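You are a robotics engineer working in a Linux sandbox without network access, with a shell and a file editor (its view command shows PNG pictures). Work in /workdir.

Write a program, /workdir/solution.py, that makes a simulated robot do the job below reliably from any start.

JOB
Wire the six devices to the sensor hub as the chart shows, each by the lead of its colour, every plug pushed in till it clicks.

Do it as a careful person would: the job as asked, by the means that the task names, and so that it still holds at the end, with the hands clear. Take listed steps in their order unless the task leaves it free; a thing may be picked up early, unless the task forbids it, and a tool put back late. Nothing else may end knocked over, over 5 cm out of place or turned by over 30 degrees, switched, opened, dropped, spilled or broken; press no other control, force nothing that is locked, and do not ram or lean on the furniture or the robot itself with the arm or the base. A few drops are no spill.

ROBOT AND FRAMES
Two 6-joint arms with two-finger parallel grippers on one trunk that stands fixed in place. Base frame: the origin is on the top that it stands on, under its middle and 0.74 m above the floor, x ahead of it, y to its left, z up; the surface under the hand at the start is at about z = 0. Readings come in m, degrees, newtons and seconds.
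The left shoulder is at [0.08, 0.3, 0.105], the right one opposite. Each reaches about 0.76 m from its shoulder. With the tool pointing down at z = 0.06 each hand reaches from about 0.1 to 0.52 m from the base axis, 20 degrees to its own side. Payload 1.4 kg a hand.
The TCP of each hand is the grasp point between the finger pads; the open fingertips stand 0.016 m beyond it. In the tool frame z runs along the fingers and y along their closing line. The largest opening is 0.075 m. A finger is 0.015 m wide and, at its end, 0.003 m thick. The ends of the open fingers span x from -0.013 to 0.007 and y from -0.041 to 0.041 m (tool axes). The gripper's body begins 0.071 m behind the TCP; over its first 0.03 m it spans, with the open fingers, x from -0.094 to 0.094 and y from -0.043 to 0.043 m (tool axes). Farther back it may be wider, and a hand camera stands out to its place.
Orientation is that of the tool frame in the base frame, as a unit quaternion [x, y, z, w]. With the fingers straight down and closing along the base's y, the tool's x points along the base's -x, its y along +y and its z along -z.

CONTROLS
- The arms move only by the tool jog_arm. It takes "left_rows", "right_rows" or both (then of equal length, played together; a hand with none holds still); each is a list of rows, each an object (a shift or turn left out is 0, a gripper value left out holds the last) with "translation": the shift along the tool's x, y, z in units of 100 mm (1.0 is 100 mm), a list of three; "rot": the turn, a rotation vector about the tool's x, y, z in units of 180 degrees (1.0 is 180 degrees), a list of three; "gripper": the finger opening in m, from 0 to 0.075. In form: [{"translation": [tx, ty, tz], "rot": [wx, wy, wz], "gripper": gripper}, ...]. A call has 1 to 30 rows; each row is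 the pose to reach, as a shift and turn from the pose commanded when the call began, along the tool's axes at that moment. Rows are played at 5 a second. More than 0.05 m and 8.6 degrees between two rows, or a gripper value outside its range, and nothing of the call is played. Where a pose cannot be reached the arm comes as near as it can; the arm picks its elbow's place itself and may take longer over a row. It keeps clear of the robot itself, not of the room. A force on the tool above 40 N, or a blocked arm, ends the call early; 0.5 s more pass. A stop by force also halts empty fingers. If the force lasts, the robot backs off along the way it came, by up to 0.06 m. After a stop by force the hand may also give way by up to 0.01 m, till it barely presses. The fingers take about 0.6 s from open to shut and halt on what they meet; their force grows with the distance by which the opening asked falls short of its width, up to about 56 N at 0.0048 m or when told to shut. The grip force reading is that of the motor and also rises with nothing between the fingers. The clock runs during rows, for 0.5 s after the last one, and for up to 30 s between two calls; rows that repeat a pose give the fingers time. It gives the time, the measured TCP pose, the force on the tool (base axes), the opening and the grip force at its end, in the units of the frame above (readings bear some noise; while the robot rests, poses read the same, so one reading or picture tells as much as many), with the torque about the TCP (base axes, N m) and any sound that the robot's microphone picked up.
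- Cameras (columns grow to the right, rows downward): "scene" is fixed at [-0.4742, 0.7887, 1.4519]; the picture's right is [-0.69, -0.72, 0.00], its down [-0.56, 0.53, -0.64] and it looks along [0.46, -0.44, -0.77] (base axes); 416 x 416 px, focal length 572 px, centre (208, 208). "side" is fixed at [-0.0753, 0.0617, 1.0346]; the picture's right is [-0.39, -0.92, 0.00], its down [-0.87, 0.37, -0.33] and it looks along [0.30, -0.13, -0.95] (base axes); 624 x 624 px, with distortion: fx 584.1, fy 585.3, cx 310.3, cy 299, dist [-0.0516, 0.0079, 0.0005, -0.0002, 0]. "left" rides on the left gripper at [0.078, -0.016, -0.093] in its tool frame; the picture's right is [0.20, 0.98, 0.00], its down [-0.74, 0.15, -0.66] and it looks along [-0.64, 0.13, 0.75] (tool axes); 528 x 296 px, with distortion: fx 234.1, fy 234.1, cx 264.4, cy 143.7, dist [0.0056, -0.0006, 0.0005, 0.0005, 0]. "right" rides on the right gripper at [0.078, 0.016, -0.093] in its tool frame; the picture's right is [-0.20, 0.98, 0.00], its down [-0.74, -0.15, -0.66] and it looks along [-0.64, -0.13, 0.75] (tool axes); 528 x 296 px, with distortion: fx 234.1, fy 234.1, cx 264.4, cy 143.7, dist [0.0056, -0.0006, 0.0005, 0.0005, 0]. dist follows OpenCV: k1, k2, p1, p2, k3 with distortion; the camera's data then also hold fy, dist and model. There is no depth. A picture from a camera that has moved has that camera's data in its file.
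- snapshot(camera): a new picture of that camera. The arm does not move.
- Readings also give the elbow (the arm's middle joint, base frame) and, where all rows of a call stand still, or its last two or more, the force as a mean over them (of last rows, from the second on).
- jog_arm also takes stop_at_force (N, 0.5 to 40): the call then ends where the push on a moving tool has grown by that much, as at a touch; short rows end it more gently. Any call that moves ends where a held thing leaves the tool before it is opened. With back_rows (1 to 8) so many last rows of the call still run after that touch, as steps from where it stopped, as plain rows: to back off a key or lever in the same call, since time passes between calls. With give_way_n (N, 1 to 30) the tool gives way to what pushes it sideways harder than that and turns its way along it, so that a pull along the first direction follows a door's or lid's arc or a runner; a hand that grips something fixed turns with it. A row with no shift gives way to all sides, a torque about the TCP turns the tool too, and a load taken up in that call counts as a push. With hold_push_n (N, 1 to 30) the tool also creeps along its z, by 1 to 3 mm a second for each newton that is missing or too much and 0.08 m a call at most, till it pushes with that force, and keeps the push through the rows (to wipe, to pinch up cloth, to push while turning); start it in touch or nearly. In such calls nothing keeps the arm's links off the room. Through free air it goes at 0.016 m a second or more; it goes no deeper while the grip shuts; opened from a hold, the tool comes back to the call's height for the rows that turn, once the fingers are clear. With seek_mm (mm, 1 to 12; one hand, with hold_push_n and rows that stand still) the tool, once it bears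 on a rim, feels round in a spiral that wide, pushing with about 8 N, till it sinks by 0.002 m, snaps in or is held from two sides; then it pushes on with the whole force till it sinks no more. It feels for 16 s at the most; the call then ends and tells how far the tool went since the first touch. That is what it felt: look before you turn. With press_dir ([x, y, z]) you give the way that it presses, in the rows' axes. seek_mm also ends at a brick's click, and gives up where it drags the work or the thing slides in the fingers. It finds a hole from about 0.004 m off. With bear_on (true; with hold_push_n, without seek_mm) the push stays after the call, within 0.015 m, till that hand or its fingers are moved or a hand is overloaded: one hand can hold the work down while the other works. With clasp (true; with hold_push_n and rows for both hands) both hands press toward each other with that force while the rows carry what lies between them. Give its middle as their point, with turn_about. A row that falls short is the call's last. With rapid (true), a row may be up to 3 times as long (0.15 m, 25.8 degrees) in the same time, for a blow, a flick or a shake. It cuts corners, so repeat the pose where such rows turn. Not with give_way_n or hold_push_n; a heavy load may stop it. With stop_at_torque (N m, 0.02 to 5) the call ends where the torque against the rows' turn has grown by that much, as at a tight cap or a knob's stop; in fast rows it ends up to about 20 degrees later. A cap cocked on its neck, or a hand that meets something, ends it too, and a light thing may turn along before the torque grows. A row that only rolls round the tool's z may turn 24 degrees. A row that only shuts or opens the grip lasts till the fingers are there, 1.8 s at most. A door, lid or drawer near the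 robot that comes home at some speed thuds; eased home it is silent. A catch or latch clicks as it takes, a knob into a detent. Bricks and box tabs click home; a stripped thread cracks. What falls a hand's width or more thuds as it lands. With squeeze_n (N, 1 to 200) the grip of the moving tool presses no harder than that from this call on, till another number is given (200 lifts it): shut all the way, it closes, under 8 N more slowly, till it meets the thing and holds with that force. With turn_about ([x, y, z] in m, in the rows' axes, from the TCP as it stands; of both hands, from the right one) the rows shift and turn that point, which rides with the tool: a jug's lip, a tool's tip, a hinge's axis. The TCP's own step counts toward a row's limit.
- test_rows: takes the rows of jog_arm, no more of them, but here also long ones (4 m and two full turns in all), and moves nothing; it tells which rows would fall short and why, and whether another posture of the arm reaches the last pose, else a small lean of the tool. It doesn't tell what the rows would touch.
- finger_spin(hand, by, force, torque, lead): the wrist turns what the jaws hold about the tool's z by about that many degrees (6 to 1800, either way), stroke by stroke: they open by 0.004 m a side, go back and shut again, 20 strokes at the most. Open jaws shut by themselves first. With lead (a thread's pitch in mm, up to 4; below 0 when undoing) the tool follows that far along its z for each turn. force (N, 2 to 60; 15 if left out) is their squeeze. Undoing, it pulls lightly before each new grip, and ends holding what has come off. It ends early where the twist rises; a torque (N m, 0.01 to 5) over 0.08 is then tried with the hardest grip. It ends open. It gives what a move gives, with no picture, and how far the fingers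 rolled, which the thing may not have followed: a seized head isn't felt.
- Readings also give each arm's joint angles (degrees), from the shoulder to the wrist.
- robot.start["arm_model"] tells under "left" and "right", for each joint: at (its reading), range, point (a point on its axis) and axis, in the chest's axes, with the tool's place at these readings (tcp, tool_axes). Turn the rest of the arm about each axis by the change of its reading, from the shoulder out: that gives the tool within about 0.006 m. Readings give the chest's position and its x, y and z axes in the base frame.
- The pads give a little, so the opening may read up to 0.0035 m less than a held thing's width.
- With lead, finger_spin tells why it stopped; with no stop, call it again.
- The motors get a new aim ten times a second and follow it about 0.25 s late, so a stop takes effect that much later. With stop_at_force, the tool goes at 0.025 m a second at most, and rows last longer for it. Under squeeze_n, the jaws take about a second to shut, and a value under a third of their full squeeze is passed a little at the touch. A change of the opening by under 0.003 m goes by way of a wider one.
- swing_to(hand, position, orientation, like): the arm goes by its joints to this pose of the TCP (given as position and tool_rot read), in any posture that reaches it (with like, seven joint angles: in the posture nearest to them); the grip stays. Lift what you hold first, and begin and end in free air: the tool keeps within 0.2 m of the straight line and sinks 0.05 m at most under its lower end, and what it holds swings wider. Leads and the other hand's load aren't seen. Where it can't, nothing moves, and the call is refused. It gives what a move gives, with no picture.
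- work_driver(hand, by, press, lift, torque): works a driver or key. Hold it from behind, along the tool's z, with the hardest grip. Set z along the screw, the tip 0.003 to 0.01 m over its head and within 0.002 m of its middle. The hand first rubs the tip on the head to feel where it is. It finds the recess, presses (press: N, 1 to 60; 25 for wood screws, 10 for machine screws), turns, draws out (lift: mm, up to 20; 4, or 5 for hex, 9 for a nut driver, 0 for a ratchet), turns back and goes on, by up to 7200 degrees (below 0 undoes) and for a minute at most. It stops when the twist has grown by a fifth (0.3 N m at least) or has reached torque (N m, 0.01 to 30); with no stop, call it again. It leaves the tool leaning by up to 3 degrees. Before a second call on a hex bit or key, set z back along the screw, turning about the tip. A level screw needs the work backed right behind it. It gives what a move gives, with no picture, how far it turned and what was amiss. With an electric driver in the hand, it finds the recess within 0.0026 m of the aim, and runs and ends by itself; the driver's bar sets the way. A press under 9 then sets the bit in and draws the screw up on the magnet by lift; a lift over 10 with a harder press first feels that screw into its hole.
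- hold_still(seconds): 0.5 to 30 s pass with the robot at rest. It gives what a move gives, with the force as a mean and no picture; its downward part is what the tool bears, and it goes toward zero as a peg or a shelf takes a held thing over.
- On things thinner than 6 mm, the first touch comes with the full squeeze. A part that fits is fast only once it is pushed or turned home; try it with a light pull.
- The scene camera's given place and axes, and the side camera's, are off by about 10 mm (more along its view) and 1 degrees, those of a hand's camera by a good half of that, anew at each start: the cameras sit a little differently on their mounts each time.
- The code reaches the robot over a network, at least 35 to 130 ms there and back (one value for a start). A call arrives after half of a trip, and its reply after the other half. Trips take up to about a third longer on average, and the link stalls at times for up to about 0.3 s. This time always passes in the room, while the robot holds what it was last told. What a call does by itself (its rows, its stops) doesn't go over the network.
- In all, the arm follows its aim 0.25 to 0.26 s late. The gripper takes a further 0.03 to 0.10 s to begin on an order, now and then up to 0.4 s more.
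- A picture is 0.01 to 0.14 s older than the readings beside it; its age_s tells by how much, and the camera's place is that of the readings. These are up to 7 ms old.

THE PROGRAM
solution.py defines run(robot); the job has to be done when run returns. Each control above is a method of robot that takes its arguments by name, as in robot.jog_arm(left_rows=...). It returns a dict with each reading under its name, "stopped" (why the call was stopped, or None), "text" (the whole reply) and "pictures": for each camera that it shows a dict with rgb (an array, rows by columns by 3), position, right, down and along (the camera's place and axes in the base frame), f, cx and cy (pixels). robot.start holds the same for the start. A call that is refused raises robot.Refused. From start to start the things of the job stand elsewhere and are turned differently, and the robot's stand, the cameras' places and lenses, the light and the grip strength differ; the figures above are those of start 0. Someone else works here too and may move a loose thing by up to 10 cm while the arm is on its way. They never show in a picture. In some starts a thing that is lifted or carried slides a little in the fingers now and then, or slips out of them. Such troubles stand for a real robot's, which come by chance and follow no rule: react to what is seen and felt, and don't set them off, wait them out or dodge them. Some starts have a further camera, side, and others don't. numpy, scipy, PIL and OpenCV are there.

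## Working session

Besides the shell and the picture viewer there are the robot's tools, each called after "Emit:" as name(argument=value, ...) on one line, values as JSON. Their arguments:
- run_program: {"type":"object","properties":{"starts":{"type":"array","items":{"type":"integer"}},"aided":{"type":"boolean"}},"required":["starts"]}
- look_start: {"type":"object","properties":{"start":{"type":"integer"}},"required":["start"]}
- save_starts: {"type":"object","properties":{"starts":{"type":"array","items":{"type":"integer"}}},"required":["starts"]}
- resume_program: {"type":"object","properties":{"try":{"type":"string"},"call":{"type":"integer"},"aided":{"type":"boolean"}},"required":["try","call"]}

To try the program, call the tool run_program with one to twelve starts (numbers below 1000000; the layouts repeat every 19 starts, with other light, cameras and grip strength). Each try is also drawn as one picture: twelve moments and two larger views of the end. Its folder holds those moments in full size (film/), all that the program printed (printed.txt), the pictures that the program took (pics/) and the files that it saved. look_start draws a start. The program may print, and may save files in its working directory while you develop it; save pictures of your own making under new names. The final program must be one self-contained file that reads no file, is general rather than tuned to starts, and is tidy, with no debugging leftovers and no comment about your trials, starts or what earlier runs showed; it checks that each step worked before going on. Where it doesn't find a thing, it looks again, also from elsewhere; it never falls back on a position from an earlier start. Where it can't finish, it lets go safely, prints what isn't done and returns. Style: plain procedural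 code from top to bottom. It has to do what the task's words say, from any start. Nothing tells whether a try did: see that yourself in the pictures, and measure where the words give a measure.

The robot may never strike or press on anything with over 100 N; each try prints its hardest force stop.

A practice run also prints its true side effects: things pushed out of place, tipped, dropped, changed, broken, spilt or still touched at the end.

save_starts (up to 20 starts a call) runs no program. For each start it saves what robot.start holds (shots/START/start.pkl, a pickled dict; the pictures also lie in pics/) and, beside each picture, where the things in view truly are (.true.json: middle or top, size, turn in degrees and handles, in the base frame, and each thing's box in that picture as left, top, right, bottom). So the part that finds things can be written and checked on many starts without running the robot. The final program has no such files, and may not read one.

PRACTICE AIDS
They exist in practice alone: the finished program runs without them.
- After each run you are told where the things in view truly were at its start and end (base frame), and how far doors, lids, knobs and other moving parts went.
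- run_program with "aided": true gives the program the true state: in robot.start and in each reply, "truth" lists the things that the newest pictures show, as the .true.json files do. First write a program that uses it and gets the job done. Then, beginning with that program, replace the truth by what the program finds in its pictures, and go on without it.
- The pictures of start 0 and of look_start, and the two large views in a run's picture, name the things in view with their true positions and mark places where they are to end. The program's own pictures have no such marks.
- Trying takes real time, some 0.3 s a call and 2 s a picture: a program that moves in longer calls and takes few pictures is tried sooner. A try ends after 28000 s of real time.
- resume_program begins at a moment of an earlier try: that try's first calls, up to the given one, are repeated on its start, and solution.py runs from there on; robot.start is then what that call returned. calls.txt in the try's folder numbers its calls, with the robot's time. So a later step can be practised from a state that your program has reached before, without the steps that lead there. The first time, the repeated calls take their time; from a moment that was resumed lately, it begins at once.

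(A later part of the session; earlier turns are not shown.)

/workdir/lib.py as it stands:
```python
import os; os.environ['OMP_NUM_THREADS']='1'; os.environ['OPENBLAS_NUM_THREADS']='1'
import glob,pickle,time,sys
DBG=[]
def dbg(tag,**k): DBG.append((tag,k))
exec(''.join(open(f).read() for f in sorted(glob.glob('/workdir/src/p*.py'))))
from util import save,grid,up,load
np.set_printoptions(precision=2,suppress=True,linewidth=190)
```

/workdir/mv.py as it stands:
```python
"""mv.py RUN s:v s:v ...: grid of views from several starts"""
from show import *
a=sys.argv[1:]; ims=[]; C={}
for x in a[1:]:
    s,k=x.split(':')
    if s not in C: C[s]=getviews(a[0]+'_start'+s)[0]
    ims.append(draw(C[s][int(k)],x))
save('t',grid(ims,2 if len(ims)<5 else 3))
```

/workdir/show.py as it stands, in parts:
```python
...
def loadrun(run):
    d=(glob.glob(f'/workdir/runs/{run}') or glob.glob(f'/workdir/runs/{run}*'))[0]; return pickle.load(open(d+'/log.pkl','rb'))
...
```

View /workdir/v/t.png

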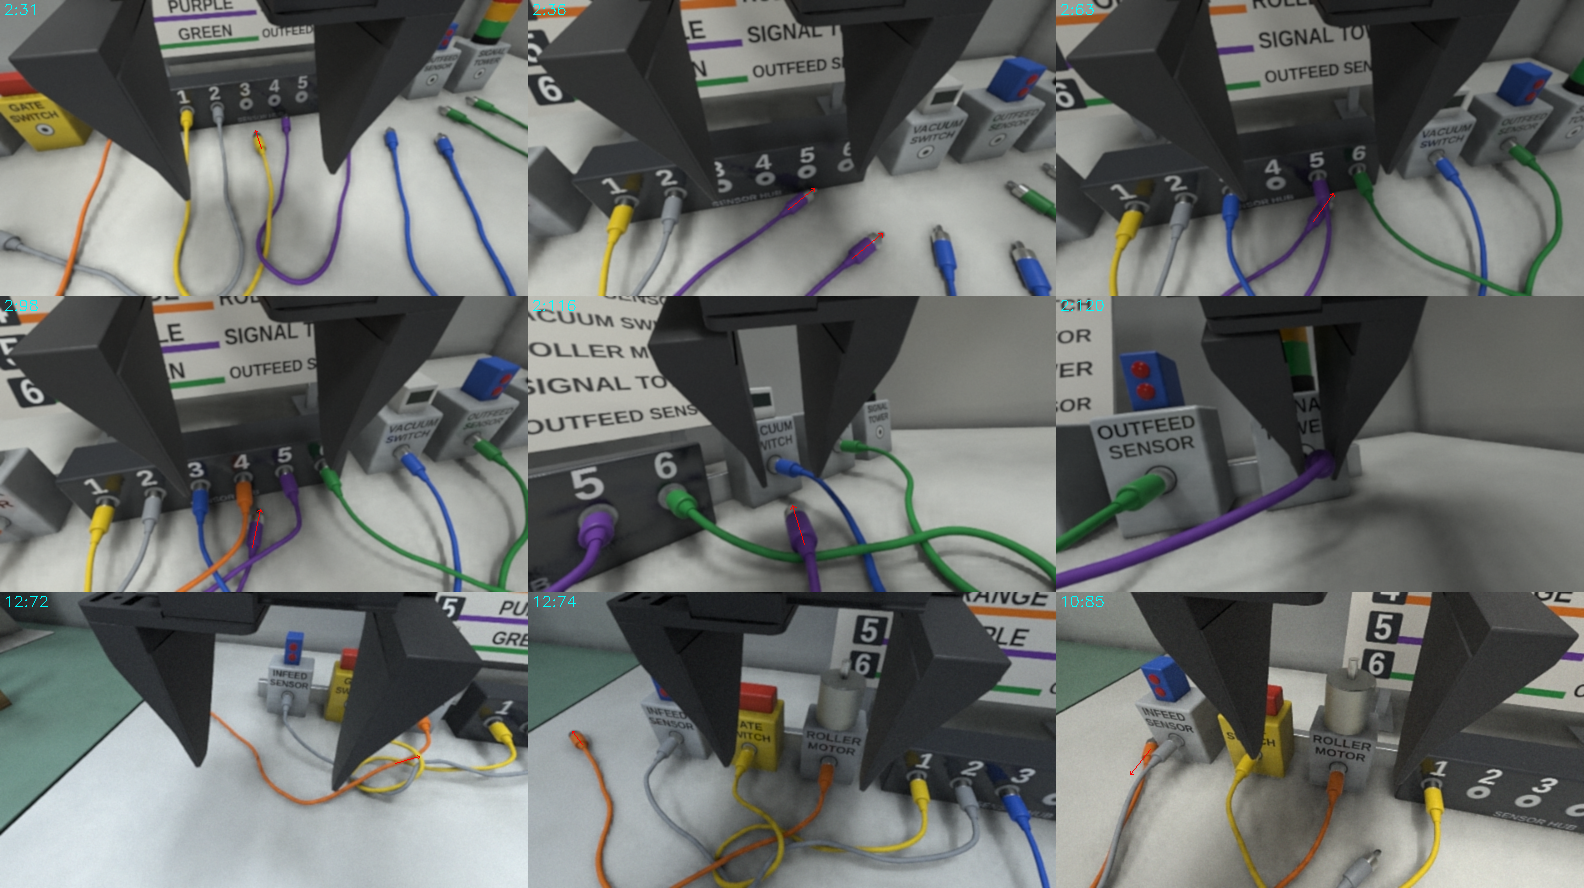

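```bash
cd /workdir && python3 mv.py 026 3:69 3:71 3:72 3:73 3:85 3:86 3:87 3:88 3:106; sed -n 1,60p show.py
```

```text
"""show.py RUN [from to]: digest of a dev log"""
from lib import *
def loadrun(run):
    d=(glob.glob(f'/workdir/runs/{run}') or glob.glob(f'/workdir/runs/{run}*'))[0]; return pickle.load(open(d+'/log.pkl','rb'))
def P(T): return '%.0f,%.0f,%.1f y%.0f p%.0f'%(*(T[:3,3]*1e3),yaw_of(T)/DEG,np.arcsin(T[2,0])/DEG)
def tr(truth,col,T):
    ts=[t for t in truth or [] if t['name']==col+' plug']
    if not ts: return ''
    t=min(ts,key=lambda t:np.linalg.norm(t['centre']-T[:3,3])); return ' err %s y%.0f tilt%s'%(((T[:3,3]-t['centre'])*1e3).round(1),(yaw_of(T)/DEG-t['yaw'])%180-90,t['tilt'])
def digest(run,t0=0,t1=1e9,skip=('move','reply','look','sockets','extra')):
    L,st,job=loadrun(run); col=''; n=-1
    for tag,t,c,d,truth in L:
        if tag=='look': n+=1
        col=d.get('colour',col)
        if not t0<=t<=t1: continue
        if tag=='reply':
            ex={k[:60]:str(v)[:60] for k,v in d['extra'].items() if not k.startswith('stop') and not (k=='heard' and v=='snap')}
            if d['stopped'] or ex: print('%.0f'%t,c,'REPLY',(d['stopped'] or '')[:85],ex or '',d['left_ft_force'] if d['stopped'] else '',d['right_ft_force'] if d['stopped'] else '')
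        if tag=='stopped':
            if not d['why']: print('%.0f'%t,c,'OUT OF REACH',d['text'][-150:])
            continue
        if tag in skip: continue
        h='%.0f c%d v%d %s'%(t,c,n,tag)
        if tag=='move': print(h,d['arm'][0],(d['goal'][:3,3]*1e3).round(),'off',(d['off'][:3]*1e3).round(1),(d['off'][3:]/DEG).round(1),'rest',d['rest'],'T' if d['touching'] else '')
        elif tag=='sockets': print(h,{int(k):tuple((v[1:]*1e3).round(1).tolist()) for k,v in d['offsets'].items()},(d['rail'][:2]*1e3).round(1))
        elif tag=='search': print(h,col,[P(p)+' m%.2f'%m+tr(truth,col,p) for p,m in d['plugs']])
        elif tag in('hover','joint'): print(h,P(d['plug']),'m%.2f'%d['miss'],tr(truth,col,d['plug']))
        elif tag=='held': print(h,(d['held'][:3,3]*1e3).round(1),'p%.1f'%(np.arctan2(d['held'][2,0],-d['held'][0,0])/DEG),'y%.1f'%(d['held'][1,0]/DEG),'m%.2f'%d['miss'],tr(truth,col,d['plug']))
        elif tag=='lined': print(h,d['socket'],((d['tip']-d['target'])*1e3).round(1),'roll',d['roll'],tr(truth,col,d['plug']))
        elif tag=='push': print(h,d['force'],(d['tip']*1e3).round(1),d['heard'].strip())
        elif tag=='choice': print(h,col,d['socket'],P(d['plug']))
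        elif tag=='tips': print(h,d['arm'],(d['shift']*1e3).round(1),d['miss'].round(1))
        elif tag=='grip': print(h,d['gap'],d['ok'])
        elif tag=='no path': print(h,(d['goal'][:3,3]*1e3).round())
        else: print(h,{k:(v.round(3).tolist() if isinstance(v,np.ndarray) else v) for k,v in d.items()})
def getviews(run):
    L,st,job=loadrun(run); V=[]
    for tag,t,c,d,truth in L:
        if tag=='look':
            arm=dict(job['arms'][d['arm']],errors=d['errors'],mount=d['mount'])
            V.append(dict(arm=arm,rgb=cv2.imdecode(np.frombuffer(d['png'],np.uint8),1),tool=d['tool'],twists=d['twists'],gap=d['gap'],rail=d['rail'],truth=truth,t=t,fits=[],hand=hand_mask(arm,d['gap'])))
        elif V and tag in('hover','held'): V[-1]['fits'].append((tag,d))
        elif V and tag=='search': V[-1]['fits']+=[(tag,dict(plug=p,miss=m,colour=d['colour'])) for p,m in d['plugs']]
    return V,job
def draw(v,k='',f=1.0,crop=None):
    im=v['rgb'].copy(); im=up(im,f) if f!=1 else im
    for tag,d in v['fits']:
        e=(project(v['arm']['lens'],eye_of(v),placed(d['plug'],[[-0.014,0,0],[0.025,0,0]]))+0.5)*f-0.5
        cv2.arrowedLine(im,tuple(e[0].round().astype(int)),tuple(e[1].round().astype(int)),(255,0,0),1)
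    if crop: im=im[int(crop[1]*f):int(crop[3]*f),int(crop[0]*f):int(crop[2]*f)]
    im=np.ascontiguousarray(im[::-1,::-1]); cv2.putText(im,str(k),(3,14),0,0.5,(0,255,255),1); return im
if __name__=='__main__':
    a=sys.argv
    if len(a)>2 and a[2]=='v':
        V,job=getviews(a[1]); save('t',grid([draw(V[int(k)],k) for k in a[3:]],2 if len(a)<9 else 3))
    elif len(a)>4: digest(a[1],float(a[2]),float(a[3]),skip=a[4].split(','))
    else: digest(a[1],*map(float,a[2:4]))
```

View /workdir/v/t.png

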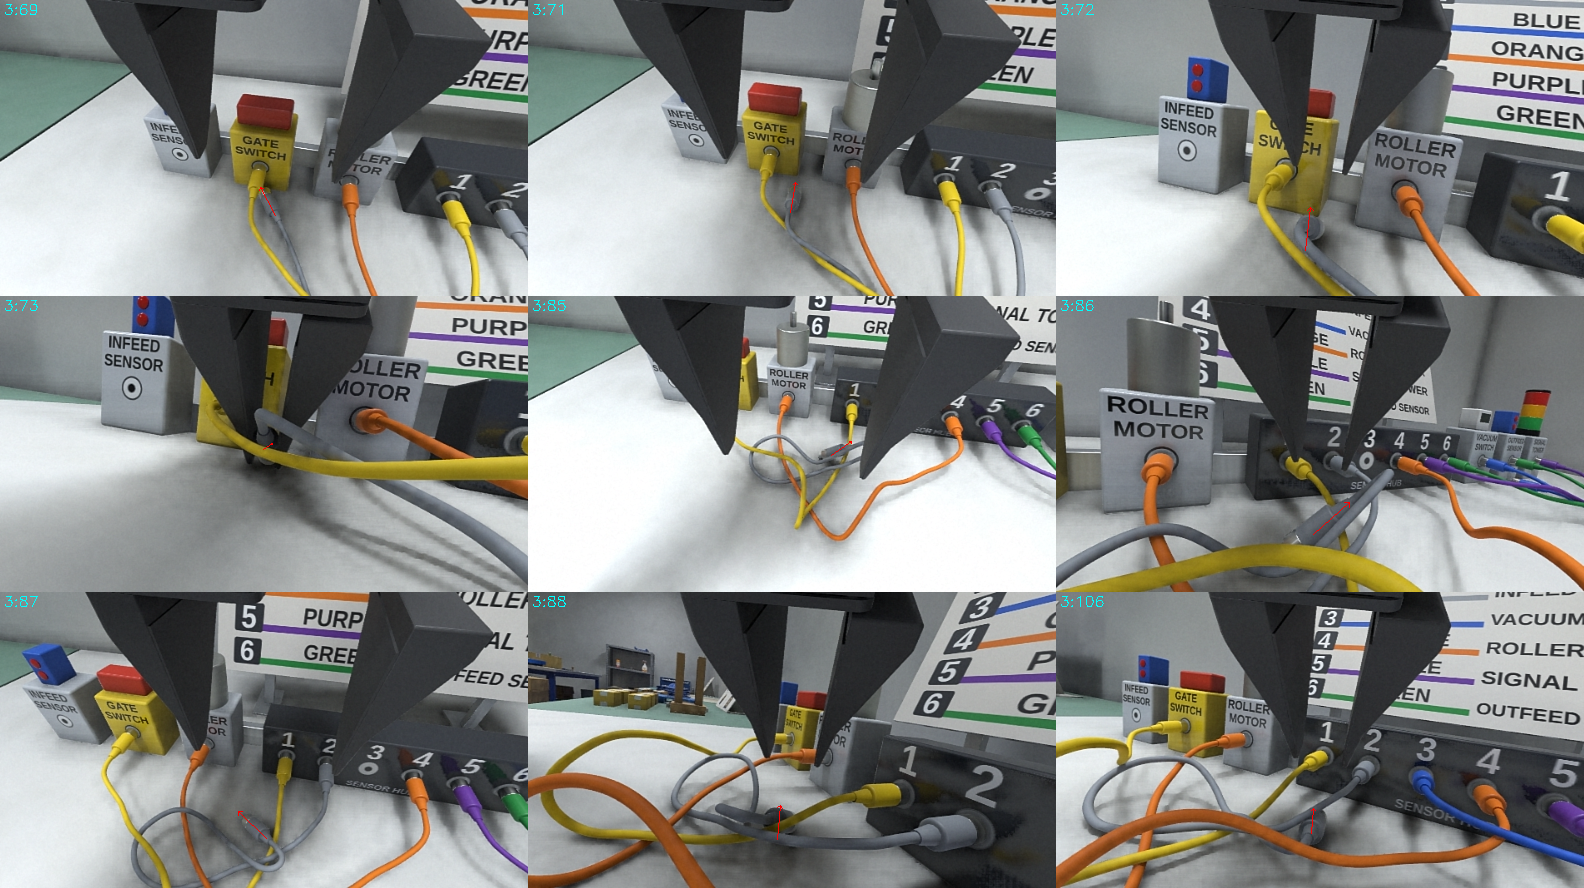

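```bash
cd /workdir && cat > a6.py <<'E'
from show import *
import collections
snd=collections.Counter()
for d in sorted(glob.glob('runs/026_*')+glob.glob('runs/022_*')):
    L,st,job=loadrun(d[5:]); ev=[]
    for tag,t,c,x,truth in L:
        if tag=='reply':
            h=str(x['extra'].get('heard','')); 
            if h: snd[h]+=1
            for k in x['extra']: snd['key:'+k[:40]]+=1
            if 'pop' in h: ev.append('%d:%s'%(t,h))
        if tag=='note' and x['s'].startswith('EMPTY'): ev.append(x['s'])
    if ev: print(d[5:],' '.join(ev))
print(snd)
E
python3 a6.py; python3 show.py 026_start2 845 1001 move,reply,look,sockets,extra,step,push,lined,pushed,held | cut -c1-170 | head -30
```

```text
022_start4 388:pop EMPTY0
026_start11 487:pop EMPTY2 611:pop EMPTY11
026_start16 321:pop EMPTY2
026_start2 487:pop EMPTY7 702:pop EMPTY5 842:pop EMPTY3 982:pop
Counter({'key:stops so far': 2078, 'key:heard': 222, 'snap': 213, 'key:stopped in row 1 (right hand)': 8, 'pop': 8, 'key:stopped in row 5 (right hand)': 8, 'key:stopped in row 1 (left hand)': 7, 'key:stopped in row 3 (right hand)': 6, 'thud': 1, 'key:stopped in row 2 (right hand)': 1, 'key:stopped in row 10 (right hand)': 1, 'key:stopped in row 8 (right hand)': 1, 'key:stopped in row 9 (right hand)': 1, 'key:stopped in row 15 (right hand)': 1})
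855 540 REPLY stopped in row 5 (right hand): the force on the tool passed its limit at 40 N (the re  [-1.2, 1.0, 0.3] [-2.1, -0.3, -0.9]
871 554 REPLY stopped in row 3 (right hand): the force on the tool passed its limit at 44 N (the re  [0.5, -0.9, 0.4] [-2.2, 0.6, -0.1]
884 566 REPLY stopped in row 5 (right hand): the force on the tool passed its limit at 41 N (the re  [-0.3, 0.1, -0.8] [-3.1, -0.7, 2.2]
901 580 REPLY stopped in row 5 (right hand): the force on the tool passed its limit at 40 N (the re  [0.7, -0.7, -0.3] [-2.5, -0.9, 2.0]
913 591 REPLY stopped in row 5 (right hand): the force on the tool passed its limit at 40 N (the re  [0.1, -0.3, -0.2] [-2.7, -0.1, -0.4]
920 c595 v125 note {'s': 'down(399,-279,0)'}
929 c600 v126 note {'s': 'EMPTY3'}
945 c611 v131 plan {'cost': np.float64(0.9741233114918528), 'order': ['y3', 'p11']}
950 c614 v132 search yellow ['445,-70,6.9 y29 p-0 m0.04 err [-2.4 -0.9 -0.1] y16 tilt91']
950 c614 v132 choice yellow 3 445,-70,6.9 y29 p-0
950 c614 v132 note {'s': 'r'}
958 c617 v133 hover 446,-72,7.2 y27 p1 m0.10  err [-0.7 -2.6  0.2] y14 tilt91
958 c617 v133 note {'s': 'E213,25,53,104,50>-17'}
962 620 REPLY stopped in row 1 (right hand): the force on the tool passed its limit at 40 N (the re  [0.5, -0.6, 0.2] [-3.4, -1.5, 6.1]
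964 c621 v133 grip 0.0155 False
967 c623 v133 plan {'cost': np.float64(3.6168805474187713), 'order': ['y3', 'p11']}
970 c625 v134 search yellow ['446,-82,7.0 y-14 p0 m0.01 err [-1.4 -0.5 -3. ] y15 tilt105']
970 c625 v134 choice yellow 3 446,-82,7.0 y-14 p0
970 c625 v134 note {'s': 'l'}
980 c628 v135 hover 450,-81,8.7 y-13 p7 m0.10  err [ 2.5  1.3 -1.3] y16 tilt105
980 c628 v135 note {'s': 'E63,66,72,127,85>0'}
982 629 REPLY  {'heard': 'pop'}  
983 c630 v135 grip 0.0255 False
984 631 REPLY stopped in row 1 (left hand): the force on the tool passed its limit at 41 N (the rea  [-10.0, 4.8, 10.7] [0.0, 0.1, -0.2]
```

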